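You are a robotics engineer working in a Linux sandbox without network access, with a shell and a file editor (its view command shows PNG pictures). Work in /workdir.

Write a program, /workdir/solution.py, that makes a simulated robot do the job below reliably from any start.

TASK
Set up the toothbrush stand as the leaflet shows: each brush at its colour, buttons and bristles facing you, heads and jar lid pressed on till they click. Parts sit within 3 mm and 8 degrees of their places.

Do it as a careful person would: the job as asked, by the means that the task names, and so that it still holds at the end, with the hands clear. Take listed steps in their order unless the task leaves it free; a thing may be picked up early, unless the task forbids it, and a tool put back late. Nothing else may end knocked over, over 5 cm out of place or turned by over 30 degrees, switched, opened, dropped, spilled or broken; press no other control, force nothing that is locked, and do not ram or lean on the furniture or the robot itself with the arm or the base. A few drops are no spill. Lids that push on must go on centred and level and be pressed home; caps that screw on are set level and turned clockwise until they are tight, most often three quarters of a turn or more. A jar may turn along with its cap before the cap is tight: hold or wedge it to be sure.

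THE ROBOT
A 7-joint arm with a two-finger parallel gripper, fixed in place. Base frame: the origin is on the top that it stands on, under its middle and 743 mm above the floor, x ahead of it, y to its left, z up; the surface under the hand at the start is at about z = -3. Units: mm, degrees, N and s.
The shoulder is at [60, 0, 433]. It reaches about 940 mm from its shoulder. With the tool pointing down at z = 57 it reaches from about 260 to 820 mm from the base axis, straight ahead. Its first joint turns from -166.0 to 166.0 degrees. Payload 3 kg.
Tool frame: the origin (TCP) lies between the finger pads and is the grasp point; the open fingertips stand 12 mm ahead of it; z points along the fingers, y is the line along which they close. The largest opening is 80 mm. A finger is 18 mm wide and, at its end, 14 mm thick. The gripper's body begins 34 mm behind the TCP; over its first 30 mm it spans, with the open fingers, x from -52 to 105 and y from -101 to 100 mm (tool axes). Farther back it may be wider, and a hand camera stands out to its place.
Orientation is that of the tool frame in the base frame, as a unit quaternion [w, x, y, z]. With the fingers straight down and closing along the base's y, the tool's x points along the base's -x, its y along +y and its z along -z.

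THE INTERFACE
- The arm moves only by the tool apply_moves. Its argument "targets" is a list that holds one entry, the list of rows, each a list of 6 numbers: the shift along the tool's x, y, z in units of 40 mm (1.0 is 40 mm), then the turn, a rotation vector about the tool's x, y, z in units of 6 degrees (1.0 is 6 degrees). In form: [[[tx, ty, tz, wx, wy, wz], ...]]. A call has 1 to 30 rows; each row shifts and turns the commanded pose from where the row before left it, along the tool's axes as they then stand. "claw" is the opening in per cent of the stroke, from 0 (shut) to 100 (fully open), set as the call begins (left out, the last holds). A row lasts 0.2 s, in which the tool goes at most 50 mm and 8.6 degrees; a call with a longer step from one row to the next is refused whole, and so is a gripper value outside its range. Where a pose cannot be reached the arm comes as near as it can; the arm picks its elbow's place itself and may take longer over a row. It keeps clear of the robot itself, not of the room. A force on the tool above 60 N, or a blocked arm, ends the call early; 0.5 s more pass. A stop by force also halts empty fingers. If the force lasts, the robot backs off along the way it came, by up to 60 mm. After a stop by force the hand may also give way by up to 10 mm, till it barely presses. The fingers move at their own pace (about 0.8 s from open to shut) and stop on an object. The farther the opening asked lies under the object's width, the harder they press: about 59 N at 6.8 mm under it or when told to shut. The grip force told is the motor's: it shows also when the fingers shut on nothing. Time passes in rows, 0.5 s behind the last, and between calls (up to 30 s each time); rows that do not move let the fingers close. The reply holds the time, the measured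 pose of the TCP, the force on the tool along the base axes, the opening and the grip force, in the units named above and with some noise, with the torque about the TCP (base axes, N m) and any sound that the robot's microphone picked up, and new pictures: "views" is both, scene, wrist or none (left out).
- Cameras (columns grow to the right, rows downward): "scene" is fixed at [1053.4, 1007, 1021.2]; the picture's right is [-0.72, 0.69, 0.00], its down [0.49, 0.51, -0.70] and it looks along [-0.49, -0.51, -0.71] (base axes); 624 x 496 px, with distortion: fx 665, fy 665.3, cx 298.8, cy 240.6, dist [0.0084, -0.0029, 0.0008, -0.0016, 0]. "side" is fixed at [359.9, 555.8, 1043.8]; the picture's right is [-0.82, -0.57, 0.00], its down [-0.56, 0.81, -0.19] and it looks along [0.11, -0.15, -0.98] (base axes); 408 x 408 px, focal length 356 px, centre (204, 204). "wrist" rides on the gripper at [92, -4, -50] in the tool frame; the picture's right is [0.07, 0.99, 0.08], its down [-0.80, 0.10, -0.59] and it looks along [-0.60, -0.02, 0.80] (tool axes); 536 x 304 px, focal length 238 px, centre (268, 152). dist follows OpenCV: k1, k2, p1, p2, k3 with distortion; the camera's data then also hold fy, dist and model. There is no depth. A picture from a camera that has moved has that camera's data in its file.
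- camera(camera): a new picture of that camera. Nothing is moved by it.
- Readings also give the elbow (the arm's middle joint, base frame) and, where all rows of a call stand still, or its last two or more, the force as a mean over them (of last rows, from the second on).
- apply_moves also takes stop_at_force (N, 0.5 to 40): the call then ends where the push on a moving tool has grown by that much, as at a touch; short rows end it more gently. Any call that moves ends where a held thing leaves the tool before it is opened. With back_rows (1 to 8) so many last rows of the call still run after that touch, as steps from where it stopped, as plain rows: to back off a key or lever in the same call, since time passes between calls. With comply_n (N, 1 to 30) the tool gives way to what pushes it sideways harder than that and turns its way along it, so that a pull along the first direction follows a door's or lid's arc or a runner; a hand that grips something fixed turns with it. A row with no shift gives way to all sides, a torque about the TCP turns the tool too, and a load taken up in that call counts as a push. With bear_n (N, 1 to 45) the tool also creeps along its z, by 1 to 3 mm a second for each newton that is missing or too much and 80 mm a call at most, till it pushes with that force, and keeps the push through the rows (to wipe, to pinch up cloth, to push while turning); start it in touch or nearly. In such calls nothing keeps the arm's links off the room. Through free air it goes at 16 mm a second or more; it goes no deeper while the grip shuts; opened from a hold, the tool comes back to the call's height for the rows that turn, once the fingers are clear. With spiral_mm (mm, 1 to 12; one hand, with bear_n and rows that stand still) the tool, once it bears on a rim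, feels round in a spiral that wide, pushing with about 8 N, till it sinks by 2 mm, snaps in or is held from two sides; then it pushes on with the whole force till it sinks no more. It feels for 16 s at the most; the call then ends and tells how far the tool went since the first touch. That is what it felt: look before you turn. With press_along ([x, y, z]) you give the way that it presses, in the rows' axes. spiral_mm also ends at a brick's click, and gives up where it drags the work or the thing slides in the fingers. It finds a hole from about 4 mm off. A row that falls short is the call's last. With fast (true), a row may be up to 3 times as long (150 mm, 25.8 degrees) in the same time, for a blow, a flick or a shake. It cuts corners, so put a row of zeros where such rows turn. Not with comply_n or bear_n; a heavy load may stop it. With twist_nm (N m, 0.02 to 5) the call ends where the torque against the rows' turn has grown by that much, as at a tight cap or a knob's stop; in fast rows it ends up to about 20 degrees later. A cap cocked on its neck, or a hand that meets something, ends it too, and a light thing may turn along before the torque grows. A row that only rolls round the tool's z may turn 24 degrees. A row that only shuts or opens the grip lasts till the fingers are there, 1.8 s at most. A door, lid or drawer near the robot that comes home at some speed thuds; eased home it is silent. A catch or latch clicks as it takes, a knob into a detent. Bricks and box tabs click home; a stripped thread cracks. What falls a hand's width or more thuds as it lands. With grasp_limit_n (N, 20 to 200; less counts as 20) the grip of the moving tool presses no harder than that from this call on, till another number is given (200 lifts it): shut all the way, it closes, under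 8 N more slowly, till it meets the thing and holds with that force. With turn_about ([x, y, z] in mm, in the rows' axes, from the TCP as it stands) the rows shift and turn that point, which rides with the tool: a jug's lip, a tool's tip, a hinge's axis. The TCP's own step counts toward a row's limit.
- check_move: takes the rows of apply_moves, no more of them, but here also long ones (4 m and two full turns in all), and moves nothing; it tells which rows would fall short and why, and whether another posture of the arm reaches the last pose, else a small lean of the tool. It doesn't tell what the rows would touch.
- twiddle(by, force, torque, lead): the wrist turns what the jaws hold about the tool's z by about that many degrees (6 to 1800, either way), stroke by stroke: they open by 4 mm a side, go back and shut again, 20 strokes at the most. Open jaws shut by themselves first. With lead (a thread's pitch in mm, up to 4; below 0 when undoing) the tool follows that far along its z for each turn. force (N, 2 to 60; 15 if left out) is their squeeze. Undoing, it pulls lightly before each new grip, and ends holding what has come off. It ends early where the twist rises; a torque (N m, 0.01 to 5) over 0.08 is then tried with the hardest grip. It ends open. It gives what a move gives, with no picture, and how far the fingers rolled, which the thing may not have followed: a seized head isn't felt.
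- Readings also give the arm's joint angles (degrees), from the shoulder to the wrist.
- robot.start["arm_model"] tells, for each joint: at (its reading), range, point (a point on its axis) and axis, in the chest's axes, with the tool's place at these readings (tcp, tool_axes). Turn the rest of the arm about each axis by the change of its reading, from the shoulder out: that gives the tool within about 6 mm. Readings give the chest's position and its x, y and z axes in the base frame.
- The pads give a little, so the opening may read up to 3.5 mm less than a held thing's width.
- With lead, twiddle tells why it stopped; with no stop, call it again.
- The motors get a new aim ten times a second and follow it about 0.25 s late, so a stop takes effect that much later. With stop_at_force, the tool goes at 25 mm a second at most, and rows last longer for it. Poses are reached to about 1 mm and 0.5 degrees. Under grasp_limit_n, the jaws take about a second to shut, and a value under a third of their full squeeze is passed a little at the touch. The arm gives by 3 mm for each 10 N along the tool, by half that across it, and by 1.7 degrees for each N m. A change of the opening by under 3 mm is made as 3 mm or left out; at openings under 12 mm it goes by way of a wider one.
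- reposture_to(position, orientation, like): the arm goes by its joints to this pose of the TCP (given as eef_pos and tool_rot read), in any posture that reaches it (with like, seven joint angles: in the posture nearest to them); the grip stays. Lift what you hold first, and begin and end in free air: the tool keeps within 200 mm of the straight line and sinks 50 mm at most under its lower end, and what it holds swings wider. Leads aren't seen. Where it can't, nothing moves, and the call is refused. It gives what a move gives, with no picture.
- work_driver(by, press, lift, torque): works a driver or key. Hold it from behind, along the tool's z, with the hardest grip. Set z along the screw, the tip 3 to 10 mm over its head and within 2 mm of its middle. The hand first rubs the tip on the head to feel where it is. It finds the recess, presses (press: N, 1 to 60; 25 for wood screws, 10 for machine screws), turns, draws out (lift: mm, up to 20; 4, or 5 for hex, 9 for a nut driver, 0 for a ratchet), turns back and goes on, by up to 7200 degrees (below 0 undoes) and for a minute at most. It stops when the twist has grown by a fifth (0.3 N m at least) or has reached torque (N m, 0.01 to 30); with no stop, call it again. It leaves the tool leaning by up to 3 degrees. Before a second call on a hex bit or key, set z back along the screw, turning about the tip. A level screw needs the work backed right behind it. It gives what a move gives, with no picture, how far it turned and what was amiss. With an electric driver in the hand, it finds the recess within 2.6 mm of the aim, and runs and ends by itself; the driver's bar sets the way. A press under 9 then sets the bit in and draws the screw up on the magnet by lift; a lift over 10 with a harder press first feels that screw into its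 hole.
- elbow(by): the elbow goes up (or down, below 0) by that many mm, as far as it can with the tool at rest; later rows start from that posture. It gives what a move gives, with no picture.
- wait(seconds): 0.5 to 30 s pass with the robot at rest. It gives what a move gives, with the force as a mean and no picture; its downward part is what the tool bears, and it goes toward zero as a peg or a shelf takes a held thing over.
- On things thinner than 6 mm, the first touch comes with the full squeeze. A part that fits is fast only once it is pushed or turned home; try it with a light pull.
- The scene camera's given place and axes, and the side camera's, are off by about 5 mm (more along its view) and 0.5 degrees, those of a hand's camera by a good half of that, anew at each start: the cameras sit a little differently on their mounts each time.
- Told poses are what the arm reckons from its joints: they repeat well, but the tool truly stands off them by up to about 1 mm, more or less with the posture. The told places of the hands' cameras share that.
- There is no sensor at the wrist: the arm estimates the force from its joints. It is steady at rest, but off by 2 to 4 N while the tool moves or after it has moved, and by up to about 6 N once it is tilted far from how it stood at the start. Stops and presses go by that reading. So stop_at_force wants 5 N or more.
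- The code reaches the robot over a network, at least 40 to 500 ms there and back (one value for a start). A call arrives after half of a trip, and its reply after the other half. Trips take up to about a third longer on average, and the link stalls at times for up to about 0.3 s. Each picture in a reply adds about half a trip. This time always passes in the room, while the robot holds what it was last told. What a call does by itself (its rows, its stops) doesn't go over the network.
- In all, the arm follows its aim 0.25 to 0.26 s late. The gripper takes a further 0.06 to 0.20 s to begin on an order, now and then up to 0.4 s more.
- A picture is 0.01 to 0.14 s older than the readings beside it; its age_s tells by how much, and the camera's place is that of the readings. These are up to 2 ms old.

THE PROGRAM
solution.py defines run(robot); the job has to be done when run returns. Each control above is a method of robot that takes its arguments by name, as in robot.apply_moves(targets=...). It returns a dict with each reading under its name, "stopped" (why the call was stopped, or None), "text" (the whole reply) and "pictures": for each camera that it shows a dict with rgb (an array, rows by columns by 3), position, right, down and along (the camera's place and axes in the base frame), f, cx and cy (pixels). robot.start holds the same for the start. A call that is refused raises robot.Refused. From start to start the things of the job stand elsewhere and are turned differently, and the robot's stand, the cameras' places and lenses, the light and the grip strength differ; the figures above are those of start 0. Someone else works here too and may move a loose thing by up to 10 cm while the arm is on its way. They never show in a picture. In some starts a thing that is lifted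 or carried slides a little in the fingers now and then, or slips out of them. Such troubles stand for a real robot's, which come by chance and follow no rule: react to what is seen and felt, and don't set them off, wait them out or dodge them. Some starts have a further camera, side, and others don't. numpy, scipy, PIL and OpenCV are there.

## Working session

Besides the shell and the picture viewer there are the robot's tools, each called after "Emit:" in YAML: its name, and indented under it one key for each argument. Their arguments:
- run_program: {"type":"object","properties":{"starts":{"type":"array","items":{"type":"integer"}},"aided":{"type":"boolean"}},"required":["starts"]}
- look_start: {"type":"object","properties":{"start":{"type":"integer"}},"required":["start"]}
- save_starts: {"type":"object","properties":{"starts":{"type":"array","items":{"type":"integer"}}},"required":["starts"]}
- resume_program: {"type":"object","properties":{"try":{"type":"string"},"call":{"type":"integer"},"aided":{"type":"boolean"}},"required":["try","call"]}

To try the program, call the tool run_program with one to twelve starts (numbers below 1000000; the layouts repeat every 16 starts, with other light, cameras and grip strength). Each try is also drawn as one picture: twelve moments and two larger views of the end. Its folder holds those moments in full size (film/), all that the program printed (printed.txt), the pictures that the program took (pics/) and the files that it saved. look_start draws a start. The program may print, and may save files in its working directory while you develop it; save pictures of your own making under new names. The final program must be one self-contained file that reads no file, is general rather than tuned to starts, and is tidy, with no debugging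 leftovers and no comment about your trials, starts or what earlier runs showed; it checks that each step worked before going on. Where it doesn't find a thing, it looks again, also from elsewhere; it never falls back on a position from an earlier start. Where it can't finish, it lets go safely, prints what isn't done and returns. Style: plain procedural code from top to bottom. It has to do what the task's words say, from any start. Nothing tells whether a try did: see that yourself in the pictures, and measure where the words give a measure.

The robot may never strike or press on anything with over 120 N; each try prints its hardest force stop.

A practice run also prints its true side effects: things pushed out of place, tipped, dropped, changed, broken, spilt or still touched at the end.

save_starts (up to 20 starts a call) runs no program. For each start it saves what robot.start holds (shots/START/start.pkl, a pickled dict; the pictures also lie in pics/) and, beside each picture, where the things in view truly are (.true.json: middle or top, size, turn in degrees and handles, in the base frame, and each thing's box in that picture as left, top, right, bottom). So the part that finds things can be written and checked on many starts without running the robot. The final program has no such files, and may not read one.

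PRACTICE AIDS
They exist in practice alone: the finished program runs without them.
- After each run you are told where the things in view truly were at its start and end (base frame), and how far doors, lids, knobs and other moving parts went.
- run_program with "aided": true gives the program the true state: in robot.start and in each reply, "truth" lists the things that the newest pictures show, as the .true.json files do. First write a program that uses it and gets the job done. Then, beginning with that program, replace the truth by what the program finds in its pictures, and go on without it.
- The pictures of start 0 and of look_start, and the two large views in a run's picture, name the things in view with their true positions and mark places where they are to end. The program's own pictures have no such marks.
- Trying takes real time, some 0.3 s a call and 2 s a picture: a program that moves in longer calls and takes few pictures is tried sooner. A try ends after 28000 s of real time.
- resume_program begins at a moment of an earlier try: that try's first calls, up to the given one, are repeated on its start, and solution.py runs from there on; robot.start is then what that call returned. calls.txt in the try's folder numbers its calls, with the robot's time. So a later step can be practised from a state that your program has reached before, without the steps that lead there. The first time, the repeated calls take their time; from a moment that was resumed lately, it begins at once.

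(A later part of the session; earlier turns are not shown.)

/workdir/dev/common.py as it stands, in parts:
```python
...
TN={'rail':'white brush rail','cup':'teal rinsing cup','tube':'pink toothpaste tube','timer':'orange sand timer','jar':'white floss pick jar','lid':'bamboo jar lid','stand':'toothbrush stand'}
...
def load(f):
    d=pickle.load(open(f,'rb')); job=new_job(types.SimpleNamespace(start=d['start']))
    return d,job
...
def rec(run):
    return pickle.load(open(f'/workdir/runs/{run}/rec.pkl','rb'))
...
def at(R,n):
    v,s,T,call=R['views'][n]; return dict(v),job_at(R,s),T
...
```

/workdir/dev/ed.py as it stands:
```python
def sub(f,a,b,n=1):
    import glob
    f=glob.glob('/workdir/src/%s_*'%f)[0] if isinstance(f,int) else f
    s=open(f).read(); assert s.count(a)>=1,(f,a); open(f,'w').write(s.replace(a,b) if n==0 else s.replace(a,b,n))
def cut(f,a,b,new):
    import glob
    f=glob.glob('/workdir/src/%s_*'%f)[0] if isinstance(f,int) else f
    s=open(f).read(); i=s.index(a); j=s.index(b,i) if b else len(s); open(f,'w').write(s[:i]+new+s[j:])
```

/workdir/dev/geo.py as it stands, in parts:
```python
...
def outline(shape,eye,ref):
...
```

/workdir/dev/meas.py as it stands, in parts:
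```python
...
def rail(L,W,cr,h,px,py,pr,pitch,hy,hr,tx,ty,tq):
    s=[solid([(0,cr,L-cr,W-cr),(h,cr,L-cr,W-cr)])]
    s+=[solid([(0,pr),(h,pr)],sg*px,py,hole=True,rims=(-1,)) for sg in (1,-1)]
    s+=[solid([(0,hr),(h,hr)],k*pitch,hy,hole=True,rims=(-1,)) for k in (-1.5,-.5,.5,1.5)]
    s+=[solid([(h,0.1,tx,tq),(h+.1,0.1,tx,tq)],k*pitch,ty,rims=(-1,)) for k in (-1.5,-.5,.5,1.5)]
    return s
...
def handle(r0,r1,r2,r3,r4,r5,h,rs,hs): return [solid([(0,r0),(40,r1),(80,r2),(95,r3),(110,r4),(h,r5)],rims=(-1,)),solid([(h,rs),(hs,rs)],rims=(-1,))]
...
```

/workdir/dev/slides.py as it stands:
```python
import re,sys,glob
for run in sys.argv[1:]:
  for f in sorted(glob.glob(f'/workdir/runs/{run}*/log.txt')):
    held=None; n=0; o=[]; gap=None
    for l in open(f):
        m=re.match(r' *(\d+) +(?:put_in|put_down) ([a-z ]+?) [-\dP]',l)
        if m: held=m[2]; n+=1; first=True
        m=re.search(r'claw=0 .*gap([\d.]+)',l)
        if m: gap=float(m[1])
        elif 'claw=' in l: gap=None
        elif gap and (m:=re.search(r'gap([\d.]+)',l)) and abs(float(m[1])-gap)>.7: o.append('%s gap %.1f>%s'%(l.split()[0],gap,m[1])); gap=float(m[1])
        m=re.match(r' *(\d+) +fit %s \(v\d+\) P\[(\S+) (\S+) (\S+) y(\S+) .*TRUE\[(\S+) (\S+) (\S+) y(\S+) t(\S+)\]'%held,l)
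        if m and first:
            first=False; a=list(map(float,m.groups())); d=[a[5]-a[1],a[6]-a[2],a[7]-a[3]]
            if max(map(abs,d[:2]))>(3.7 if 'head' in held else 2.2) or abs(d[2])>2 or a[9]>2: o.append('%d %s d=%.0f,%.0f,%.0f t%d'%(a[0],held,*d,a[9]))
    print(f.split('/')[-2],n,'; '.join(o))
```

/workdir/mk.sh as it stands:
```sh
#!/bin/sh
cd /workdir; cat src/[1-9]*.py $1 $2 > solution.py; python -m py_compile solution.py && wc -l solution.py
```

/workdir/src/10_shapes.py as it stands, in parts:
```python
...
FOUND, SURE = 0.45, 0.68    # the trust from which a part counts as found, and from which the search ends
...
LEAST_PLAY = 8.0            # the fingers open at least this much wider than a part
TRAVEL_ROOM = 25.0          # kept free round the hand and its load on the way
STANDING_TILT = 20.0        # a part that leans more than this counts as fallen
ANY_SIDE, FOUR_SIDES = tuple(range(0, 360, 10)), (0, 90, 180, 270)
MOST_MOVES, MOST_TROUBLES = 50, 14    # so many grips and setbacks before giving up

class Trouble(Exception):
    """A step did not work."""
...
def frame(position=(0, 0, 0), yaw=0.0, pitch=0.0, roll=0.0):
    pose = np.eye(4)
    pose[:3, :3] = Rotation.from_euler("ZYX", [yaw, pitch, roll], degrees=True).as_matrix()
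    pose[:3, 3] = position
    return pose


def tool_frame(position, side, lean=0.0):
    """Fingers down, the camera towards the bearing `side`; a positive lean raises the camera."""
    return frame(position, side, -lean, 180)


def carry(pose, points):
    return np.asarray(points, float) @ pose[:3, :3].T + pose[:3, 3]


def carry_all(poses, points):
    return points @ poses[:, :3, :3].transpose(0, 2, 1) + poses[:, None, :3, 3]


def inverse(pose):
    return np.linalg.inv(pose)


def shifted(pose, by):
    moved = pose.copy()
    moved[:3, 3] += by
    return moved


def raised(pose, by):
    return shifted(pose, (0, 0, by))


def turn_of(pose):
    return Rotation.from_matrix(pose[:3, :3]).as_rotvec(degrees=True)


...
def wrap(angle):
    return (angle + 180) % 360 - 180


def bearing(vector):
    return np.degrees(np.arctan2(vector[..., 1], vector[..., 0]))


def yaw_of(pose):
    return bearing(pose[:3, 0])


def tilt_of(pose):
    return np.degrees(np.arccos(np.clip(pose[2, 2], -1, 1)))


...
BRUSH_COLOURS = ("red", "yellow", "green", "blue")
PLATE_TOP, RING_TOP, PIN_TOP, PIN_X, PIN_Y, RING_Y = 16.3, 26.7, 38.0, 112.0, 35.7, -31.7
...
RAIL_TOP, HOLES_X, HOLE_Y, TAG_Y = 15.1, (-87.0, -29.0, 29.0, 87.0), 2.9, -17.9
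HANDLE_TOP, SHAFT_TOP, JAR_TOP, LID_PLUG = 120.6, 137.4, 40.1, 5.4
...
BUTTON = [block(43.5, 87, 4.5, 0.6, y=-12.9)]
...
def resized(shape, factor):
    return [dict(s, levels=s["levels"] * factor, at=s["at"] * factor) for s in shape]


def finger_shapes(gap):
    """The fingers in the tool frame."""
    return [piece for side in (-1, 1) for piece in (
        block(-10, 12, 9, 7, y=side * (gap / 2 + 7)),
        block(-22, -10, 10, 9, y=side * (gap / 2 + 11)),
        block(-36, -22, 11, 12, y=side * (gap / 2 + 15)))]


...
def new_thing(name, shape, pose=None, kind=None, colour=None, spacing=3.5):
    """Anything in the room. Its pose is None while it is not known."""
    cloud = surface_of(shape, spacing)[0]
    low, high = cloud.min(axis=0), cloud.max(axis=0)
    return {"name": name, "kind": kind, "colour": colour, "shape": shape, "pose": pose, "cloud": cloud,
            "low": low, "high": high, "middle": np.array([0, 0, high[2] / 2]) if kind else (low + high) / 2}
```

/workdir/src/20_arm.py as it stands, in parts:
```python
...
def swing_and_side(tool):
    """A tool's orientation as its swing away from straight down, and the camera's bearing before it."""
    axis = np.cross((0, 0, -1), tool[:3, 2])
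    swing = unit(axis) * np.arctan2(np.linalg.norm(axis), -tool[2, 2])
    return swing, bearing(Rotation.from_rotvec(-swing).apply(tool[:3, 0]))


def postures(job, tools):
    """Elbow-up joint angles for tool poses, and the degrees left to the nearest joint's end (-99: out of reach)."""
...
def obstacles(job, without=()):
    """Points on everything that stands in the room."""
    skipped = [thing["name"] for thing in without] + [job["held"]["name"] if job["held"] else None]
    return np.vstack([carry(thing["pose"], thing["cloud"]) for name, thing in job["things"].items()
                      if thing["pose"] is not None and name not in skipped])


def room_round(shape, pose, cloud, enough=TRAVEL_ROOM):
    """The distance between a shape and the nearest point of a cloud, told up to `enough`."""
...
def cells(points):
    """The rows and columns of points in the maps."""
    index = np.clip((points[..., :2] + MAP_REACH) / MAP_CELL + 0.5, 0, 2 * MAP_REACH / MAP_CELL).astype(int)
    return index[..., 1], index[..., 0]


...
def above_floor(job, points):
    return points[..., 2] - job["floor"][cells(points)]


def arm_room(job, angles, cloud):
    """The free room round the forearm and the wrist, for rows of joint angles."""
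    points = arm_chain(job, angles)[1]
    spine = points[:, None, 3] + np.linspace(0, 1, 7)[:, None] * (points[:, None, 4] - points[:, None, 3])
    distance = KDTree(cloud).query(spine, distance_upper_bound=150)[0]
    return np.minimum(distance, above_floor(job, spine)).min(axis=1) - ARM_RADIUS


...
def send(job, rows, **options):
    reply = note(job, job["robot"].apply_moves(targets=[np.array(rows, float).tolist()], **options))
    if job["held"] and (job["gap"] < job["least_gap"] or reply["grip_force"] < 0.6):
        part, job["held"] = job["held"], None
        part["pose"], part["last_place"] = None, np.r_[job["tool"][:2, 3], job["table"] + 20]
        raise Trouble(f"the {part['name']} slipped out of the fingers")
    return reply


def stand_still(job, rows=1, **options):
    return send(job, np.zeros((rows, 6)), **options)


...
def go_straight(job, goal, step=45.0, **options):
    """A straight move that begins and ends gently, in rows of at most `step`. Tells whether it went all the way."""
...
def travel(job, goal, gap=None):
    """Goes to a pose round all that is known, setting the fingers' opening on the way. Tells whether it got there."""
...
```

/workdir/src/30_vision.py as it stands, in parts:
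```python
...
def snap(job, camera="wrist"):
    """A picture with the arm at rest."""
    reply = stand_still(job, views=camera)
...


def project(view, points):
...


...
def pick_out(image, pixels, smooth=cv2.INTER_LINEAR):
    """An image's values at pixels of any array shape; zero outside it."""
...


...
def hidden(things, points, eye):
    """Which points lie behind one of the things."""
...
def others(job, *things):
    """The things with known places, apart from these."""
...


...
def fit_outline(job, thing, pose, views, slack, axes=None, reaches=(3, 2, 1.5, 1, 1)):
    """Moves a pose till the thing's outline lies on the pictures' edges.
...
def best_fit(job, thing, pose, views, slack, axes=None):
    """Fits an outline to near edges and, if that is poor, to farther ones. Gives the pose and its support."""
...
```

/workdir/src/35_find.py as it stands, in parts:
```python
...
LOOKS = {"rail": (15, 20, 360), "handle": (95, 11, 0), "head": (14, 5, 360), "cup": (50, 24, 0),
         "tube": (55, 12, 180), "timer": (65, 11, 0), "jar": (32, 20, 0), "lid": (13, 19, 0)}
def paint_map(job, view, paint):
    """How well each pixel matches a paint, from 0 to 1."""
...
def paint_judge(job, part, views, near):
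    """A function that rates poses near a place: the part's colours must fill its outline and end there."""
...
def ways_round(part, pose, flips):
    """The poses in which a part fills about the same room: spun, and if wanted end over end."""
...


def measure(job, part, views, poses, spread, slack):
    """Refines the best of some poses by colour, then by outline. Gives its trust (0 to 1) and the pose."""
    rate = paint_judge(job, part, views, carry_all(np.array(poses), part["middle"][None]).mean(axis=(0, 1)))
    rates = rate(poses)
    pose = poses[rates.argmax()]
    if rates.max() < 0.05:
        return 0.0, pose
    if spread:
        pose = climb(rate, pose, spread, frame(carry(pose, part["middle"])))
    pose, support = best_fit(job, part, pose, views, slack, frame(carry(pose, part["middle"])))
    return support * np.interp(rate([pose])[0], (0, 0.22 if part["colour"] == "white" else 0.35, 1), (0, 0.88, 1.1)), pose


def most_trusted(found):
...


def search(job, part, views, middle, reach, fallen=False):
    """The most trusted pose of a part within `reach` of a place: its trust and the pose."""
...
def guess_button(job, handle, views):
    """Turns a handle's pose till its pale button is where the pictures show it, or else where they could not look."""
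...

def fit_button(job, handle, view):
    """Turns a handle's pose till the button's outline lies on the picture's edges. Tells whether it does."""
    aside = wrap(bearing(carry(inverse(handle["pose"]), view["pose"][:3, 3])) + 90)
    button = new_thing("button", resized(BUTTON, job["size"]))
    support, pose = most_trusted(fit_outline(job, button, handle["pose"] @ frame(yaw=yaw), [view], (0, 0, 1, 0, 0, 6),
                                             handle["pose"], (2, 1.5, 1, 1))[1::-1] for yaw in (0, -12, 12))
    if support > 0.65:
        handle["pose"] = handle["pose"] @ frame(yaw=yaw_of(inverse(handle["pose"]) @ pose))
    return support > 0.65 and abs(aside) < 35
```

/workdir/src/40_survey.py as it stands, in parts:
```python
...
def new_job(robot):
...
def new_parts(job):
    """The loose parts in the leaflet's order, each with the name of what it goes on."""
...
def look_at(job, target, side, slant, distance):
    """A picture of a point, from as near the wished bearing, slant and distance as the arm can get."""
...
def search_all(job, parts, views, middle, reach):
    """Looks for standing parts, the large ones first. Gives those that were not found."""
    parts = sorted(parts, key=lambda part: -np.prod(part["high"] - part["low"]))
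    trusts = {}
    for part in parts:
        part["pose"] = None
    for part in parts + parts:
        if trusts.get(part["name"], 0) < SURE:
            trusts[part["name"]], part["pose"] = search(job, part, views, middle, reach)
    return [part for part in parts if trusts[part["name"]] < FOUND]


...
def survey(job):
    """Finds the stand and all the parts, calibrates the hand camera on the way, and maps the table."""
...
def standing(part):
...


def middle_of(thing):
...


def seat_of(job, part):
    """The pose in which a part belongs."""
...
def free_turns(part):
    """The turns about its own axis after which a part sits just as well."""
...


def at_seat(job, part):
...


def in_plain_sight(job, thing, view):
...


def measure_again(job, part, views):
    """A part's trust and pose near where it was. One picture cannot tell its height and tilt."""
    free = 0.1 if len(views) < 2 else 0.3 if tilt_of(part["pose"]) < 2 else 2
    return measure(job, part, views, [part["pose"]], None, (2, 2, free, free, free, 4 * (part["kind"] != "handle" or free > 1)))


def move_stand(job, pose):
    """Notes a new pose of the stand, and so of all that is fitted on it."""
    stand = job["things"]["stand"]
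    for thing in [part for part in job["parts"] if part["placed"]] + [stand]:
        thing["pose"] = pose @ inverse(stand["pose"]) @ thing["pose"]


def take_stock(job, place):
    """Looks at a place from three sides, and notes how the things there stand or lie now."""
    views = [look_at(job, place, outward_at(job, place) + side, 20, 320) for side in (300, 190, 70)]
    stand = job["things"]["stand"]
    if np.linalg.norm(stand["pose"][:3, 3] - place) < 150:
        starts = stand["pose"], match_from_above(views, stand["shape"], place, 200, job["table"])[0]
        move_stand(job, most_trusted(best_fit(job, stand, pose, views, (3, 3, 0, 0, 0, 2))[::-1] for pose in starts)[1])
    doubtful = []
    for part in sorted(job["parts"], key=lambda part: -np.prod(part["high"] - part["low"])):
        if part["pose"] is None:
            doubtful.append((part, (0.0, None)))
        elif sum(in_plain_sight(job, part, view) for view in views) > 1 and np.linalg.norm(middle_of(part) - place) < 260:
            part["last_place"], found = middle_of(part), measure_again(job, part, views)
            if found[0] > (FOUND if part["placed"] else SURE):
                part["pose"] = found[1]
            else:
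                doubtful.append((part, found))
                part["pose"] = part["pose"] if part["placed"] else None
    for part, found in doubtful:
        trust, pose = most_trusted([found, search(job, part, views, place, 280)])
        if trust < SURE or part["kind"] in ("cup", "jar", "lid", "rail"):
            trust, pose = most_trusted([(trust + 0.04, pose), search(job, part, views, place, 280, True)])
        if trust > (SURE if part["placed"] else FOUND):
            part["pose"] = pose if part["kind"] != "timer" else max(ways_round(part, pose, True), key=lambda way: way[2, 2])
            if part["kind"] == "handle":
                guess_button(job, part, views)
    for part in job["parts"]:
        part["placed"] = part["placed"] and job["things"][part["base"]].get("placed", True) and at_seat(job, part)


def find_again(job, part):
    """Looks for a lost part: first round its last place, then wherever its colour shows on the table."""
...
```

```bash
cd /workdir && cat > dev/t_slide.py <<'E'
exec(open('/workdir/dev/common.py').read())
import collections
cnt=collections.Counter()
for run in ('012_start3','012_start8','012_start12','012_start9','009_start0','011_start4'):
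    R=rec(run); last=None
    for n,(v,s,T,call) in enumerate(R['views']):
        if s['held'] and (last!=s['held'] or n==172):
            kind=s['held'].split()[-1]; cnt[run,kind]+=1
            if cnt[run,kind]<=2 or n==172:
                v,job,T=at(R,n); part=job['held']; t=time.time()
                axes=tool_frame(job["tool"][:3, 3], swing_and_side(job["tool"])[1]); turn = 2 * (LOOKS[part["kind"]][2] > 0)
                sl=np.arange(-12,31,3)
                fits=[fit_outline(job,part,raised(part['pose'],-d),[v],(1,.5,1,.5,.5,turn),axes,(3,2,1,1)) for d in sl]
                rate=paint_judge(job,part,[v],middle_of(part))([f[0] for f in fits])
                print(run[-7:],n,kind,'gap%.1f'%v['gap'],'true%5.1f'%(part['pose'][2,3]-T[TN[part['name']]]['foot_top_z'][0]),' '.join('%2d'%(100*f[1]) for f in fits),'|',' '.join('%2d'%(100*r) for r in rate),'%.1fs'%(time.time()-t))
        last=s['held']
E
python dev/t_slide.py
```

```text
_start3 16 rail gap46.9 true -0.0 14 12 14 22 87 68 20  9  7 13 11  7 14 16 14 | 30 29 31 46 48 46 25 23 23 23 30 31 30 29 29 0.6s
_start3 21 handle gap21.1 true  0.8 86 82 87 85 96 82 74 70 73 69 68 67 61 59 53 | 69 64 56 56 56 56 52 53 49 49 50 50 50 50 48 0.2s
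_start3 25 handle gap21.1 true  0.5 83 97 96 90 97 85 75 71 71 70 66 63 60 58 52 | 59 55 53 51 54 54 47 47 48 49 50 50 50 49 45 0.2s
_start3 172 handle gap18.4 true 20.4 75 81 80 74 73 71 72 78 76 79 88 89 80 76 72 | 67 64 63 51 48 44 42 43 44 46 50 51 52 52 51 0.3s
_start8 16 rail gap47.6 true  0.3 16 14 21 59 89 66 25 23 19 19 13 11 12 15 13 | 22 30 48 36 41 37 21 21 31 28 27 23 25 21 21 0.6s
_start8 21 handle gap22.0 true  0.2 83 89 89 83 94 81 68 67 70 67 69 67 61 57 55 | 71 67 65 65 66 66 61 59 56 55 54 51 49 47 44 0.2s
_start8 25 handle gap23.1 true  0.9 83 89 87 89 96 85 70 69 66 63 60 63 58 54 54 | 71 65 64 68 66 68 64 60 54 52 48 46 44 42 38 0.2s
_start8 108 head gap12.9 true  0.4 62 65 72 84 91 84 61 60 55 47 43 44 36 33 31 | 72 73 75 75 74 75 70 68 66 58 54 46 38 36 36 0.2s
_start8 111 head gap13.3 true -0.2 65 72 70 88 94 88 72 60 56 51 47 45 51 43 42 | 67 70 69 69 72 71 68 61 57 54 53 48 40 35 29 0.2s
_start8 120 cup gap54.2 true  0.5 70 48 43 68 68 32 31 35 31 31 33 33 25 27 23 | 66 64 67 65 67 64 65 65 63 67 62 62 59 58 54 0.3s
_start8 127 tube gap39.5 true  0.9 64 70 70 68 71 51 71 44 30 34 34 35 23 28 24 | 72 80 80 74 74 75 73 72 65 60 59 59 53 51 49 0.3s
_start8 139 timer gap24.8 true  0.7 71 67 57 65 73 54 55 62 45 49 53 48 42 47 46 |  4 18 56 72 78 21 -4 -6 -17 -11 -2  0  0  0  0 0.3s
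_start8 151 jar gap41.6 true -0.2 44 67 60 61 65 65 45 43 45 45 39 44 46 34 47 | 44 50 49 45 43 43 39 42 43 45 47 48 49 49 45 0.3s
_start8 161 lid gap40.9 true  0.1 19 45 24 16 85 19 15 29 27 27 23 33 36 39 79 | 33 33 38 56 46 26 15 18 25 29 30 27 14  9  5 0.2s
_start8 165 lid gap40.6 true  0.5 19 33 25 29 86 20 16 45 24 25 22 33 25 33 78 | 28 35 43 56 43 23 15 19 25 26 23 18  9  7  4 0.2s
start12 16 rail gap45.6 true -0.5  9  8 13 78 95 94 20 20 16 16 10 10  8 10  9 | 39 47 32 36 37 37 19 16 23 24 23 16 16 20 21 0.6s
start12 21 handle gap21.8 true -0.3 81 71 67 72 88 87 64 61 66 67 67 65 57 58 52 | 60 63 60 61 63 64 63 62 58 58 57 57 55 51 49 0.2s
start12 25 handle gap21.8 true  0.7 36 35 65 75 97 88 34 34 37 35 33 36 20 19 20 | 44 42 43 46 49 48 44 43 41 40 40 39 35 34 32 0.2s
_start9 16 rail gap48.2 true  0.6 20 25 21 50 94 91 23 20 18 26 16 14 15 16 14 | 25 30 29 25 27 27 23 24 22 17 13  9 11 15 15 0.4s
_start9 24 rail gap48.7 true  0.2 19 16 17 23 89 87 27 14 16 22 20 14 14 14 19 | 42 38 27 32 30 30 22 22 18 14 11 16 19 20 24 0.5s
_start9 35 handle gap23.3 true -0.2 74 74 74 76 83 88 92 69 67 52 63 63 59 55 53 | 74 72 69 68 67 67 67 64 60 55 54 53 52 50 48 0.2s
_start9 39 handle gap21.8 true -0.4 77 83 87 88 84 80 69 70 70 68 65 61 61 55 51 | 52 50 47 47 48 49 47 46 42 42 40 39 38 36 33 0.2s
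_start0 16 rail gap48.7 true -0.3 12 10 11 39 90 39 19 10 12 12  7  6  7  9 13 | 38 35 40 38 38 32 25 24 32 37 33 30 31 27 27 0.6s
_start0 20 handle gap23.3 true  0.3 86 86 96 96 96 87 77 76 75 74 69 64 61 56 55 | 71 66 64 64 66 66 62 58 57 57 54 53 52 51 48 0.2s
_start0 24 handle gap22.7 true  0.0 86 95 97 98 98 87 71 73 74 72 68 63 60 57 54 | 62 58 59 59 60 60 60 57 55 55 51 52 51 49 48 0.2s
_start0 37 head gap12.8 true -0.3 54 62 71 89 96 79 67 46 36 42 39 33 32 31 28 | 58 60 70 72 74 72 68 57 54 53 51 48 42 39 34 0.2s
_start0 41 head gap12.6 true -0.6 52 67 68 88 88 79 62 56 55 46 40 37 32 27 22 | 59 58 62 68 69 66 60 56 52 47 41 37 36 34 30 0.2s
_start0 53 cup gap55.9 true -1.1 54 55 68 70 78 76 60 51 42 38 34 35 31 24 25 | 72 73 73 71 71 71 70 71 70 70 70 70 68 65 64 0.3s
_start0 58 timer gap25.4 true -0.6 71 72 65 63 85 52 45 59 43 52 47 48 48 47 47 | 26 41 54 68 73 51 43 35 23 17  5  1  0  0  0 0.3s
_start0 64 lid gap42.0 true -1.2 27 31 10 78 87 17 26 23 23 27 35 28 44 53 45 | 72 72 73 73 75 74 57 52 51 48 42 48 38 35 23 0.2s
```

```bash
cd /workdir && grep -n 'gap3\.1 ' runs/012_*/log.txt | head -2 | cut -c1-200; for r in 012_start3; do n=$(grep -n 'gap3\.1 ' runs/$r/log.txt | head -1 | cut -d: -f1); sed -n "$((n-3)),$((n+12))p" runs/$r/log.txt | sed 's/  */ /g' | cut -c1-190; done; python dev/slides.py 012_start3 012_start8 012_start9 012_start12 009_start0 009_start4 010_start4 011_start4 | cut -c1-200 | head -30; python - <<'E'
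import pickle
print(pickle.load(open('/workdir/dev/surv_17.pkl','rb'))['start']['arm_model']['range'])
E
```

```text
runs/012_start3/log.txt:3291:1244   . apply n5  p[596.3  45.7 150.2] F[-0.7  0.8  2. ] gap3.1 g38 stopped in row 5: the held thing left the tool 
runs/012_start3/log.txt:3294:1245   . apply n2  p[596.7  45.7 150.2] F[-1.   1.5  4.5] gap3.1 g37  
1241 . apply n2 p[595.1 46.6 160.4] F[0.7 1.7 0.8] gap45.0 g0 
1242 . apply n13 stop_at_force=7 p[596.3 45.8 115.6] F[0.8 2.6 2.2] gap45.0 g0 
1243 . apply n4 claw=0 grasp_limit_n=200 p[596.2 45.7 115.6] F[0.6 2.3 2.1] gap21.1 g37 
1244 . apply n5 p[596.3 45.7 150.2] F[-0.7 0.8 2. ] gap3.1 g38 stopped in row 5: the held thing left the tool 
1244 /pick_up -> 0 P[595.8 46.4 44.0 y135.0 t0.2] TRUE[598 45 9 y134 t1]
1244 put_in red handle 0 P[595.8 46.4 44.0 y135.0 t0.2]
1245 . apply n2 p[596.7 45.7 150.2] F[-1. 1.5 4.5] gap3.1 g37 
1246 . apply n1 views=wrist p[596.7 45.7 150.2] F[-1. 1.6 4.4] gap3.1 g37 =v274
1246 fit red handle (v274) P[596.2 46.2 43.9 y136.9 t0.1] -> P[596.0 45.8 24.5 y136.9 t0.2] 0.73 TRUE[598 45 9 y135 t1]
1246 fit red handle (v274) P[596.0 45.8 24.5 y136.9 t0.2] -> P[596.0 45.8 24.5 y136.9 t0.3] 0.72 TRUE[598 45 9 y135 t1]
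1246 fit rail (v274) P[535.4 105.8 9.1 y137.2 t0.0] -> P[536.1 105.3 9.1 y137.1 t0.0] 0.86 TRUE[535 106 10 y137 t0]
1247 . apply n2 stop_at_force=6 p[596.5 44.8 150.3] F[0.7 2.4 1.6] gap3.1 g37 
1248 . apply n2 stop_at_force=6 p[597.1 44.7 153. ] F[1.1 2.5 0.4] gap3.1 g38 
1249 . apply n2 stop_at_force=6 p[597.2 44.7 152.8] F[0. 2.3 0.2] gap3.1 g37 
1250 . apply n15 stop_at_force=6 p[597.4 44.8 150.3] F[0.6 2.2 2.6] gap3.1 g37 stopped in row 5: the force on the tool change 
1251 . apply n3 p[596.2 44.8 159.2] F[1.6 2.2 0.8] gap3.1 g37 
012_start3 45 684 gap 21.3>18.4; 686 red handle d=0,0,-20 t1; 822 red handle d=1,0,7 t0; 1046 gap 21.3>18.9; 1048 red handle d=-0,0,-19 t1; 1187 red handle d=1,0,8 t0; 1244 gap 21.1>3.1; 1246 red hand
012_start8 29 483 gap 10.8>10.1; 558 gap 41.6>21.0; 676 jar d=-1,0,0 t179; 1215 gap 40.6>6.6; 1216 gap 6.6>0.0
012_start9 6 
012_start12 5 118 gap 21.1>0.0; 131 blue handle d=60,-25,-42 t103
009_start0 12 
009_start4 13 
010_start4 0 
011_start4 0 
[[-164.0, 164.0], [-99.0, 99.0], [-164.0, 164.0], [6.0, 174.0], [-164.0, 164.0], [-33.0, 179.0], [-209.0, 119.0]]
```

```bash
cd /workdir && git init -q 2>/dev/null; mv src/50_handling.py /tmp/50_old.py; cat > src/45_plan.py <<'E'


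# ---------------------------------------------------------------- choosing a move

# For each kind: the points (x, z) to grip it at, best first, the camera's sides, the hardest squeeze,
# and how deep it goes into its seat.
GRIPS = {
    "rail": ([(x, 16.5) for x in (0, 20, -20, 40, -40, 58, -58)], (0, 180), 200, PIN_TOP - PLATE_TOP),
    "handle": ([(0, 107), (0, 112)], ANY_SIDE, 200, RAIL_TOP),
    "head": ([(0, 57), (0, 64), (0, 72)], FOUR_SIDES, 200, SHAFT_TOP - HANDLE_TOP),
    "cup": ([(0, 58), (0, 65), (0, 72)], ANY_SIDE, 20, RING_TOP - PLATE_TOP),
    "tube": ([(0, 94)], FOUR_SIDES, 20, RING_TOP - PLATE_TOP),
    "timer": ([(0, 58), (0, 69)], ANY_SIDE, 25, RING_TOP - PLATE_TOP),
    "jar": ([(0, 28), (0, 34), (0, 40)], ANY_SIDE, 30, RING_TOP - PLATE_TOP),
    "lid": ([(0, 19.5)], ANY_SIDE, 200, LID_PLUG),
}
# For each kind when it has fallen: the levels to grip it at, and how far short of its axis the tool may stay.
FALLEN_GRIPS = {
    "rail": ((7.5,), (15,)), "handle": ((70, 88, 52, 104), (3, 9)), "head": ((60, 66, 52), (10, 12, 13.5)),
    "cup": ((48, 60), (4, 10)), "tube": ((55, 70, 85), (7, 12)), "timer": ((60, 45), (4, 9)),
    "jar": ((28, 20), (4, 10)), "lid": ((9.5,), (4, 10)),
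}
LEAFLET_STEPS = (("rail",), ("handle",), ("head",), ("cup", "tube"), ("timer", "jar"), ("lid",))
NO_MOVE = (0.0, None, None)


def between_pads(part, hold):
    """Where a part begins and ends along the closing line; `hold` is the tool's pose in the part's frame."""
    x, y, z = carry(inverse(hold), part["cloud"]).T
    y = y[(np.abs(x) < 9) & (z > -10) & (z < 12)]
    return np.array([y.min(), y.max()] if len(y) else [0, 0])


def width_in(part, hold):
    return np.ptp(between_pads(part, hold))


def centred(part, hold):
    return hold @ frame((0, between_pads(part, hold).mean(), 0))


def holds_of(job, part):
    """Groups of holds for a part as it stands or lies, each with its worth from 0 to 1."""
    if standing(part):
        points, sides = GRIPS[part["kind"]][:2]
        for lean, (rank, (x, z)) in product((0, 10, -10, 20, -20, 30, 40), enumerate(points)):
            yield (1 - abs(lean) / 80) * 0.92 ** rank, [tool_frame((x, 0, z * job["size"]), side, lean) for side in sides]
    else:
        sides = bearing(part["pose"][2]) + np.arange(0, 360, 15)
        turns = np.array([tool_frame((0, 0, 0), side, lean) for side in sides for lean in np.arange(-135, 136, 7.5)])
        upward = part["pose"][2] @ turns
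        turns = turns[(upward[:, 2] < -0.35) & (np.abs(upward[:, 1]) < 0.52)]
        for rank, (z, short) in enumerate(product(*FALLEN_GRIPS[part["kind"]])):
            yield 0.9 ** rank, frame((0, 0, z * job["size"])) @ turns @ frame((0, 0, -short))


def ease_of(job, part, poses, holds):
    """How well the arm can hold a part, from 0 (not at all) to 1: a row for each pose, a column for each hold."""
    poses, widths = np.array(poses), np.array([width_in(part, hold) + LEAST_PLAY for hold in holds])
    tools = (poses[:, None] @ holds).reshape(-1, 4, 4)
    likeness = np.column_stack([(tools * (50, 50, 50, 0.5)).reshape(-1, 16), np.tile(widths / 4, len(poses))])
    _, firsts, same = np.unique(np.int32(np.floor(likeness + 0.3)), axis=0, return_index=True, return_inverse=True)
    tools, poses, widths = tools[firsts], poses[firsts // len(holds)], widths[firsts % len(holds)]
    corners = np.array(list(product((-9, 9), (-14, -1, 1, 14), (12,))))
    corners = corners + np.sign(corners) * (0, 0.5, 0) * widths[:, None, None]
    fingers, body = (above_floor(job, carry_all(tools, points)).min(axis=1) for points in (corners, job["hand"]["cloud"][::3]))
    ease = np.maximum(1 - 1.7 * np.abs(tools[:, 2, 1]), 0) * (3 - tools[:, 2, 2]) / 4 * (fingers > 0.5) * (body > 2)
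    cloud, chosen = obstacles(job, [part]), ease > 0
    if chosen.any():
        angles, spare = postures(job, tools[chosen])
        spare = np.minimum(spare, postures(job, frame((0, 0, 45)) @ tools[chosen])[1])
        ease[chosen] *= np.clip((spare - 2) / 8, 0, 1) * np.clip(arm_room(job, angles, cloud) / 15 + 0.7, 0, 1)
        ease[chosen] *= np.clip(angles[:, 5] / 25, 0.3, 1)    # a straight wrist turns poorly
    cloud = cloud[KDTree(poses[:, :3, 3]).query(cloud, distance_upper_bound=350)[0] < 350]
    for n in np.flatnonzero(ease):
        ease[n] *= max(room_round(finger_shapes(widths[n]), tools[n], cloud, min(fingers[n], 6)) - 0.5, 0) / 5.5
        ease[n] *= max(room_round(job["hand"]["shape"], tools[n], cloud, min(body[n], 12)) - 2, 0) / 10
    eyes = (tools @ job["mount"])[:, :3, 3] + (0, 0, 25)
    ease *= 1 - 0.6 * hidden(others(job, part), eyes, poses[:, :3, 3] + (0, 0, GRIPS[part["kind"]][3] + 8))
    return ease[same.ravel()].reshape(-1, len(holds))


def best_move(job, part, goals):
    """The hold that suits both a part's present pose and one of some goals: its ease, the hold and the goal."""
    dice, best = np.random.default_rng(part["tries"]), NO_MOVE
    for worth, holds in holds_of(job, part) if len(goals) else ():
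        holds = np.array([centred(part, hold) for hold in holds
                          if worth > best[0] and room_round(job["hand"]["shape"], hold, part["cloud"], 2) > 1.5])
        if len(holds):
            start = worth * ease_of(job, part, [part["pose"]], holds)[0]
            start *= dice.uniform(0.6 if part["tries"] > 1 else 1, 1, len(holds))
            chosen = [n for n in np.argsort(-start, kind="stable")[:40] if start[n] > best[0]]
            if chosen:
                score = start[chosen] * ease_of(job, part, goals, holds[chosen])
                goal, n = np.unravel_index(score.argmax(), score.shape)
                best = most_trusted([best, (score.max(), holds[chosen[n]], goals[goal])])
    return best


def seat_move(job, part):
    goals = [seat_of(job, part) @ frame(yaw=turn) for turn in free_turns(part)]
    return best_move(job, part, goals) if standing(part) else NO_MOVE


def free_spots(job, part, shunned):
    """Some bare, level places for a part, away from the `shunned` places; the handiest first."""
    spots = job["spots"]
    room = KDTree(obstacles(job, [part])[:, :2]).query(spots[:, :2])[0]
    cost = np.linalg.norm(spots - middle_of(part), axis=1) - 4 * np.minimum(room, 110)
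    cost -= 3 * np.minimum(job["inland"][cells(spots)], 120)
    chosen = []
    for n in np.argsort(cost):
        if room[n] > 50 and all(np.linalg.norm(spots[n] - place) > 150 for place in shunned) \
                and all(np.linalg.norm(spots[n] - place) > 70 for place in chosen):
            chosen.append(spots[n])
    return chosen[:12]


def aside_move(job, part, shunned=()):
    """A move that stands a part on a free spot for a better grip or out of the way, or else lays it there."""
    spots, cloud = free_spots(job, part, shunned), obstacles(job, [part])
    lying = [frame(pitch=90) @ frame(-part["middle"], spin - bearing(part["pose"][2])) for spin in range(0, 360, 30)]

    def suits(goal):
        points = carry(goal, part["cloud"][::7])
        return above_floor(job, points).min() > -2 and job["inland"][cells(points)].min() > 10 \
            and room_round(part["shape"], goal, cloud) > 20 \
            and (len(shunned) or not standing(part) or seat_move(job, dict(part, pose=goal))[0] > 0)

    for ways, step in (([np.eye(4)], 70 if standing(part) else 30), ([] if standing(part) else lying, 60)):
        for first in range(0, len(spots), 3):
            goals = [frame(spot, yaw) @ raised(way, -carry(way, part["cloud"])[:, 2].min())
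                     for spot, yaw, way in product(spots[first:first + 3], range(0, 340, step), ways)]
            move = best_move(job, part, [goal for goal in goals if suits(goal)])
            if move[0]:
                return move
    return NO_MOVE


def left_of_step(job):
    """The parts still to be fitted in the first step that is not done."""
    for kinds in LEAFLET_STEPS:
        left = [part for part in job["parts"] if part["kind"] in kinds and not part["placed"]]
        if left:
            return left
    return []


def next_part(job):
    """The part of this step that is easiest to fit now and does not bar the way for a last one."""
    left = left_of_step(job)

    def merit(part):
        ease, pose = seat_move(job, part)[0], part["pose"]
        part["pose"] = seat_of(job, part)
        after = [seat_move(job, other)[0] for other in left if other is not part and len(left) == 2]
        part["pose"] = pose
        return (ease + 1e-4) * (min(after, default=1) + 0.01) * 0.5 ** part["tries"]

    stand = job["things"]["stand"]
    in_the_way = [part for part in left if not standing(part) and part["tries"] < 4
                  and room_round(stand["shape"], stand["pose"], middle_of(part)[None], 100) < 100]
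    return max(in_the_way or left, key=merit) if len(left) > 1 else left[0]


def plan(job, part):
    """The next move towards fitting a part: what is moved, the hold, the goal, and whether that is the seat."""
    ease, hold, goal = seat_move(job, part)
    if ease:
        return part, hold, goal, True
    seat = seat_of(job, part)
    seat_is_free = seat_move(job, dict(part, pose=seat))[0] > 0
    place = middle_of(part) if seat_is_free else seat[:3, 3]
    near = sorted((np.hypot(*(middle_of(other) - place)[:2]), other["name"]) for other in job["parts"]
                  if other is not part and not other["placed"])
    for mover in [part] * int(seat_is_free) + [job["things"][name] for distance, name in near if distance < 150]:
        ease, hold, goal = aside_move(job, mover, [] if mover is part else [place])
        if ease:
            return mover, hold, goal, False
    raise Trouble(f"there is no room to grip the {part['name']}")
E
cat > src/50_handling.py <<'E'


# ---------------------------------------------------------------- picking up

def read_tags(job, rail, view):
    """Notes which way round the rail is and which hole has which colour's tag. Tells whether they could be read."""
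    patch = np.array(list(product(range(-9, 10, 3), (TAG_Y - 1.5, TAG_Y + 1.5), [RAIL_TOP])))
    for pose in ways_round(rail, rail["pose"], False):
        pixels = np.array([project(view, carry(pose, (patch + (x, 0, 0)) * job["size"])) for x in HOLES_X])
        match = np.array([pick_out(paint_map(job, view, colour), pixels).mean(axis=1) for colour in BRUSH_COLOURS])
        colours, holes = linear_sum_assignment(match, maximize=True)
        if np.sort(match[colours, holes])[1] > 0.4:
            rail["pose"], job["holes"] = pose, {colour: HOLES_X[hole] for colour, hole in zip(BRUSH_COLOURS, holes)}
            return True
    return False


def confirm(job, part, views):
    """Measures a part again where it is believed to be."""
    trust, pose = measure_again(job, part, views)
    if trust < FOUND:
        raise Trouble(f"the {part['name']} is not where it was")
    part["pose"] = pose


def size_up(job, part):
    """Looks at a part and its neighbours till its place and its way round are known.

    Gives the last picture, and whether the way round was seen in it.
    """
    views, kind = [], part["kind"] if standing(part) else None
    for turn in (0, 26, -26, 0, 70, -70):
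        middle = middle_of(part)
        side = yaw_of(part["pose"]) - 90 if kind in ("handle", "rail") else swing_and_side(job["tool"])[1]
        views.append(look_at(job, middle, side + turn, 38 if kind == "handle" else 13, 230))
        for other in job["parts"]:
            if other is part or not other["placed"] and np.linalg.norm(middle_of(other) - middle) < 170:
                if in_plain_sight(job, other, views[-1]):
                    confirm(job, other if other is part else dict(other), views[-1:])
        if kind == "handle":
            if fit_button(job, part, views[-1]):
                return views[-1], True
            guess_button(job, part, views)
            if fit_button(job, part, views[-1]):
                return views[-1], True
        elif kind != "rail" or read_tags(job, part, views[-1]):
            return views[-1], True
    if kind == "rail":
        raise Trouble("the rail's colour tags could not be read")
    return views[-1], False


def opening_for(job, part, hold):
    """An opening that shares the free room evenly between the fingers' inner and outer sides."""
    least = width_in(part, hold) + LEAST_PLAY
    room = room_round(finger_shapes(least), part["pose"] @ hold, obstacles(job, [part]))
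    return min(80.0, least + np.clip(room - LEAST_PLAY / 2, 0, 12 if standing(part) else 4))


def drawn_back(part, tool, height):
    """A tool pose drawn up between the fingers' planes, till it is so far above a part."""
    way = np.array([0, 0, 1]) - tool[2, 1] * tool[:3, 1]
    return shifted(tool, way / way[2] * (carry(part["pose"], part["cloud"])[:, 2].max() + height - tool[2, 3]))


def reach(job, goal, gap=None):
    if not travel(job, goal, gap):
        raise Trouble("the arm fell short of its goal")


def shut_on(job, part, width):
    """Closes the fingers on a part; on the soft tube, step by step till they just hold it."""
    limit = GRIPS[part["kind"]][2]
    if part["kind"] == "tube":
        for opening in np.arange(job["gap"] - 3.2, max(width - 12, 2), -3.2):
            if stand_still(job, 3, claw=opening / 0.8, grasp_limit_n=limit)["grip_force"] > 2.2:
                break
    else:
        stand_still(job, 4, claw=0, grasp_limit_n=limit)
    return job["reply"]["grip_force"] > 2 and max(width - 11, 2) < job["gap"] < width + 4


def pick_up(job, part, hold, view):
    """Grips a part and lifts it clear."""
    reach(job, drawn_back(part, part["pose"] @ hold, 30), opening_for(job, part, hold))
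    close_view = snap(job)
    confirm(job, part, [close_view])
    confirm(job, part, [view, close_view])
    tool = part["pose"] @ hold
    go_straight(job, drawn_back(part, tool, 17))
    if not go_straight(job, tool, 4 if standing(part) else 2, stop_at_force=7) and job["tool"][2, 3] > tool[2, 3] + 3:
        raise Trouble(f"the fingers met something at the {part['name']}")
    if not shut_on(job, part, width_in(part, hold)):
        raise Trouble(f"the fingers missed the {part['name']}")
    part["taken_from"] = part["pose"]
    job.update(held=part, grip=inverse(centred(part, inverse(part["pose"]) @ job["tool"])), least_gap=0.6 * job["gap"])
    go_straight(job, raised(job["tool"], 30), 8)


# ---------------------------------------------------------------- putting in place

# The offsets at which a part is tried while it does not go in. The second lands on the rim, and so finds its height.
FEELING_STEPS = [(0, 0), (4, 0), (0, 0)] + [carry(frame(yaw=angle), (radius, 0, 0))[:2]
                                            for radius, step in ((1.3, 60), (2.6, 45)) for angle in range(0, 360, step)]


def set_grip(job, pose):
    job["held"]["pose"], job["grip"] = pose, inverse(job["tool"]) @ pose


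def measure_grip(job, view):
    """Measures how far the part has slid down in the fingers, and how it sits in them."""
    part = job["held"]
    axes = tool_frame(job["tool"][:3, 3], bearing(job["tool"][:3, 1]) + 90)
    upset = tilt_of(part["taken_from"]) > 3
    slack = np.array([1, 0.5, 1, 0.5, 3 if upset or part["kind"] == "rail" else 0.5, 2 * (LOOKS[part["kind"]][2] > 0)])
    fits = []
    for slide in range(0, 32, 2):
        start = raised(part["pose"], -slide)
        if not slide or width_in(part, inverse(start) @ job["tool"]) > job["gap"] - 1:
            pose, support, _ = fit_outline(job, part, start, [view], slack, axes, (3, 2, 1, 1))
            fits.append((support + 0.07 * (slide == 0), pose))
    slid = most_trusted(fits)[1]
    start = slid if part["pose"][2, 3] - slid[2, 3] > 1.5 else part["pose"]
    set_grip(job, best_fit(job, part, start, [view], slack * (1, 1, 0.1 + upset, 1, 1, 1), axes)[0])


def measure_base(job, base, view):
    """Measures the thing that a part goes on."""
    turn = 0.5 * (base["kind"] in ("stand", "rail"))
    pose, support = best_fit(job, base, base["pose"], [view], (2, 2, 0.15, 0, 0, turn))
    if support < FOUND:
        raise Trouble(f"the {base['name']} is not where it was")
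    if base["kind"] == "stand":
        move_stand(job, pose)
    base["pose"] = pose


def settle(job, goal):
    """Goes gently to a pose and makes up what the joints' friction leaves. Tells whether nothing was touched."""
    for _ in range(3):
        if not go_straight(job, goal, 3, stop_at_force=6):
            return False
        if np.hypot(*(goal - job["tool"])[:2, 3]) < 0.4 and np.linalg.norm(turn_of(inverse(goal) @ job["tool"])) < 0.3:
            break
    return True


def lower(job, goal, rim):
    """Lowers the held part towards a pose till it touches, past a rim of that height. Gives the height that is left."""
    part = job["held"]
    tool = goal @ inverse(job["grip"])
    go_straight(job, raised(tool, max(job["tool"][2, 3] - tool[2, 3], rim + 4)), 5)
    if settle(job, raised(tool, rim + 3)):
        go_straight(job, raised(tool, -1 if part["kind"] == "tube" else -8), 1.5, stop_at_force=6)
    return job["tool"][2, 3] - tool[2, 3]


def press(job, force):
    stand_still(job, 6, bear_n=force, press_along=(-job["tool"][2, :3]).tolist())


def press_till_click(job, clicks):
    """Presses harder and harder till there are more than so many clicks, then eases off."""
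    for force in (14, 22, 30, 38, 45):
        if job["clicks"] == clicks:
            press(job, force)
    if job["clicks"] == clicks:
        go_straight(job, raised(job["tool"], -3), 0.5)
    press(job, 3)


def let_go(job):
    """Opens the fingers and draws them up over the part."""
    part, job["held"] = job["held"], None
    stand_still(job, 3, claw=max(opening_for(job, part, inverse(job["grip"])), min(job["gap"] + 8, 80)) / 0.8)
    go_straight(job, drawn_back(part, job["tool"], 30), 12)


def push_on_top(job, part, clicks):
    """Presses a part home with the shut fingertips."""
    side, lean = swing_and_side(job["tool"])[1], np.degrees(np.arcsin(job["tool"][2, 0]))
    tip = tool_frame(carry(part["pose"], (0, 0, part["high"][2])), side, lean) @ frame((np.clip(lean, -9, 9), 0, -12))
    go_straight(job, raised(tip, 20), 5)
    stand_still(job, 4, claw=0)
    go_straight(job, tip, 2, stop_at_force=6)
    press_till_click(job, clicks)
    go_straight(job, raised(tip, 20), 5)
    stand_still(job, 3, claw=60)


def put_down(job, goal):
    """Carries the held part to a pose on the table or a board and sets it down by feel."""
    reach(job, raised(goal, 36) @ inverse(job["grip"]))
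    measure_grip(job, snap(job))
    lower(job, goal, 11)
    let_go(job)


def put_in(job, part, turn):
    """Carries the held part to its seat, lowers it in by feel, presses it home where it has to click, and lets go."""
    depth, clicks = GRIPS[part["kind"]][3] * job["size"], job["clicks"]
    must_click = part["kind"] in ("head", "lid")
    reach(job, raised(seat_of(job, part) @ frame(yaw=turn), depth + TRAVEL_ROOM) @ inverse(job["grip"]))
    for number, aside in enumerate(FEELING_STEPS):
        if number in (0, 2):
            view = snap(job)
            measure_grip(job, view)
            measure_base(job, job["things"][part["base"]], view)
        height = lower(job, shifted(seat_of(job, part) @ frame(yaw=turn), (*aside, 0)), depth)
        if height < depth - (2.5 if part["kind"] != "lid" else 1.2) and number != 1:
            break
        if height > depth + 1.5:
            set_grip(job, raised(part["pose"], depth - height))
        go_straight(job, raised(job["tool"], 4 + depth * (number < 2)), 5)
    else:
        raise Trouble(f"the {part['name']} did not go in")
    if must_click:
        press_till_click(job, clicks)
    elif height > 2 and part["kind"] != "tube":
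        press(job, 12)
        press(job, 3)
    part["pose"] = seat_of(job, part) @ frame(yaw=turn)
    let_go(job)
    if must_click and job["clicks"] == clicks:
        push_on_top(job, part, clicks)
        if job["clicks"] == clicks:
            raise Trouble(f"the {part['name']} did not click")


def check_fit(job, part):
    """Makes sure by a picture that a part sits in its seat and faces the right way."""
    if part["kind"] != "handle":
        confirm(job, part, [snap(job)])
    elif not size_up(job, part)[1]:
        part["pose"] = frame(part["pose"][:3, 3], yaw_of(seat_of(job, part)))
    miss = inverse(seat_of(job, part)) @ part["pose"]
    turned = min(abs(wrap(yaw_of(miss) - turn)) for turn in free_turns(part))
    if part["kind"] in ("handle", "tube") and turned > (4 if part["tries"] < 3 else 7):
        part["placed"] = False
        raise Trouble(f"the {part['name']} is turned by {turned:.0f} degrees")
    if not at_seat(job, part):
        raise Trouble(f"the {part['name']} is off its seat")
E
cat > src/60_main.py <<'E'


# ---------------------------------------------------------------- the job

def make_move(job):
    """Fits the next part, or moves something so that it can be fitted."""
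    for part in job["parts"]:
        if part["pose"] is None:
            part["tries"] += 2
            find_again(job, part)
    part = next_part(job)
    part["tries"] += 1
    job["busy_at"] = middle_of(part)
    view = size_up(job, part)[0]
    mover, hold, goal, seated = plan(job, part)
    job["busy_at"] = middle_of(mover)
    pick_up(job, mover, hold, view if mover is part else size_up(job, mover)[0])
    job["busy_at"] = goal[:3, 3]
    if seated:
        put_in(job, part, yaw_of(goal) - yaw_of(seat_of(job, part)))
        part["placed"] = True
        check_fit(job, part)
    else:
        put_down(job, goal)
        take_stock(job, goal[:3, 3])


def back_off(job):
    """Puts a held part back where it was taken, and lifts the open hand straight up."""
    if job["held"]:
        go_straight(job, raised(job["tool"], 15), 5)
        put_down(job, job["held"]["taken_from"])
    elif job["reply"]["grip_force"] > 1 and job["gap"] > 2:
        go_straight(job, raised(job["tool"], job["table"] - job["tool"][2, 3]), 2, stop_at_force=6)
        stand_still(job, 3, claw=min(job["gap"] + 14, 80) / 0.8)
    go_straight(job, raised(job["tool"], max(job["table"] + CLEAR_HEIGHT - job["tool"][2, 3], 15)), 15)


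def work(job):
    """Makes moves till a last look shows the job done. After a setback it looks at what happened and goes on."""
    troubles, upset = 0, False
    while troubles < MOST_TROUBLES and all(part["placed"] or part["tries"] < MOST_TRIES for part in job["parts"]):
        try:
            if upset:
                back_off(job)
                take_stock(job, job["busy_at"])
                upset = False
            if not left_of_step(job):
                take_stock(job, middle_of(job["things"]["stand"]) + (0, 0, 50))
                if not left_of_step(job):
                    return
            make_move(job)
        except (Trouble, job["robot"].Refused) as trouble:
            print("Setback:", trouble)
            troubles, upset = troubles + 1, True


def run(robot):
    job = new_job(robot)
    try:
        survey(job)
        work(job)
        back_off(job)
    except (Trouble, robot.Refused) as trouble:
        print("Stopped:", trouble)
        job["held"] = None
        back_off(job)
    left = [part["name"] for part in job["parts"] or new_parts(job) if not part["placed"]]
    print("Not fitted: " + ", ".join(left) if left else "The stand is set up.")
E
python - <<'E'
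exec(open('dev/ed.py').read())
sub(10,"MOST_MOVES, MOST_TROUBLES = 50, 14    # so many grips and setbacks before giving up","MOST_TRIES, MOST_TROUBLES = 9, 14    # so many tries at one part, or setbacks in all, before giving up")
sub(10,"STANDING_TILT = 20.0 ","CLEAR_HEIGHT = 240.0        # with the tool this far above the table, the fingers are clear of all parts\nSTANDING_TILT = 20.0 ")
sub(20,'''        part["pose"], part["last_place"] = None, np.r_[job["tool"][:2, 3], job["table"] + 20]
''','''        part["pose"] = None
        part["last_place"] = job["busy_at"] = np.r_[job["tool"][:2, 3], job["table"] + 20]
''')
sub(35,'''def measure(job, part, views, poses, spread, slack):
    """Refines the best of some poses by colour, then by outline. Gives its trust (0 to 1) and the pose."""''','''def measure(job, part, views, poses, spread, slack, expected=False):
    """Refines the best of some poses by colour, then by outline. Gives its trust (0 to 1) and the pose.

    Where the part is expected, its colour counts for less, as it may be in the hand's shadow.
    """''')
sub(35,"    if rates.max() < 0.05:","    if rates.max() < 0.05 and not expected:")
sub(35,'''    return support * np.interp(rate([pose])[0], (0, 0.22 if part["colour"] == "white" else 0.35, 1), (0, 0.88, 1.1)), pose''','''    clear = 0.22 if part["colour"] == "white" else 0.35
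    return support * np.interp(rate([pose])[0], (0, clear, 1), (0.65 * expected, 0.88, 1.1)), pose''')
cut(35,'def fit_button',None,'''def fit_button(job, handle, view):
    """Turns a handle's pose till the button's outline lies on the picture's edges. Tells whether it is seen well."""
    eye = view["pose"][:3, 3]
    button = new_thing("button", resized(BUTTON, job["size"]))
    support, pose = most_trusted(fit_outline(job, button, handle["pose"] @ frame(yaw=yaw), [view], (0, 0, 1, 0, 0, 6),
                                             handle["pose"], (2, 1.5, 1, 1))[1::-1] for yaw in (0, -12, 12))
    aside = abs(wrap(bearing(carry(inverse(pose), eye)) + 90))
    if support < 0.65 or aside > 50 or hidden(others(job, handle), carry(pose, button["cloud"]), eye).mean() > 0.4:
        return False
    handle["pose"] = handle["pose"] @ frame(yaw=yaw_of(inverse(handle["pose"]) @ pose))
    return aside < 35
''')
cut(40,'def measure_again','def move_stand','''def measure_again(job, part, views):
    """A part's trust and pose near where it was. It takes two pictures to tell height and tilt, three for its way round."""
    free = 0.1 if len(views) < 2 else 0.3 if tilt_of(part["pose"]) < 2 and len(views) < 3 else 2
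    slack = 2, 2, free, free, free, 4 * (LOOKS[part["kind"]][2] > 0 or not standing(part))
    poses = ways_round(part, part["pose"], False) if len(views) > 2 and not part["placed"] else [part["pose"]]
    return most_trusted(measure(job, part, views, [pose], None, slack, True) for pose in poses)


''')
sub(40,'''        trust, pose = most_trusted([found, search(job, part, views, place, 280)])
''','''        trust, pose = most_trusted([found, search(job, part, views, place, 280)])
        if job["things"][part["base"]].get("placed", True):
            seats = [raised(seat, height) for seat in ways_round(part, seat_of(job, part), False) for height in (0, 6, 12)]
            trust, pose = most_trusted([(trust, pose), measure(job, part, views, seats, None, (3, 3, 3, 3, 3, 6))])
''')
E
./mk.sh && cp /tmp/src_v1/../src_v1/60_main.py /tmp/60_old.py; ls -a | head -20
```

```text
1790 solution.py
.
..
__pycache__
dev
lg.sh
mk.sh
pics
runs
shots
solution.py
src
start0
tr.py
v
```

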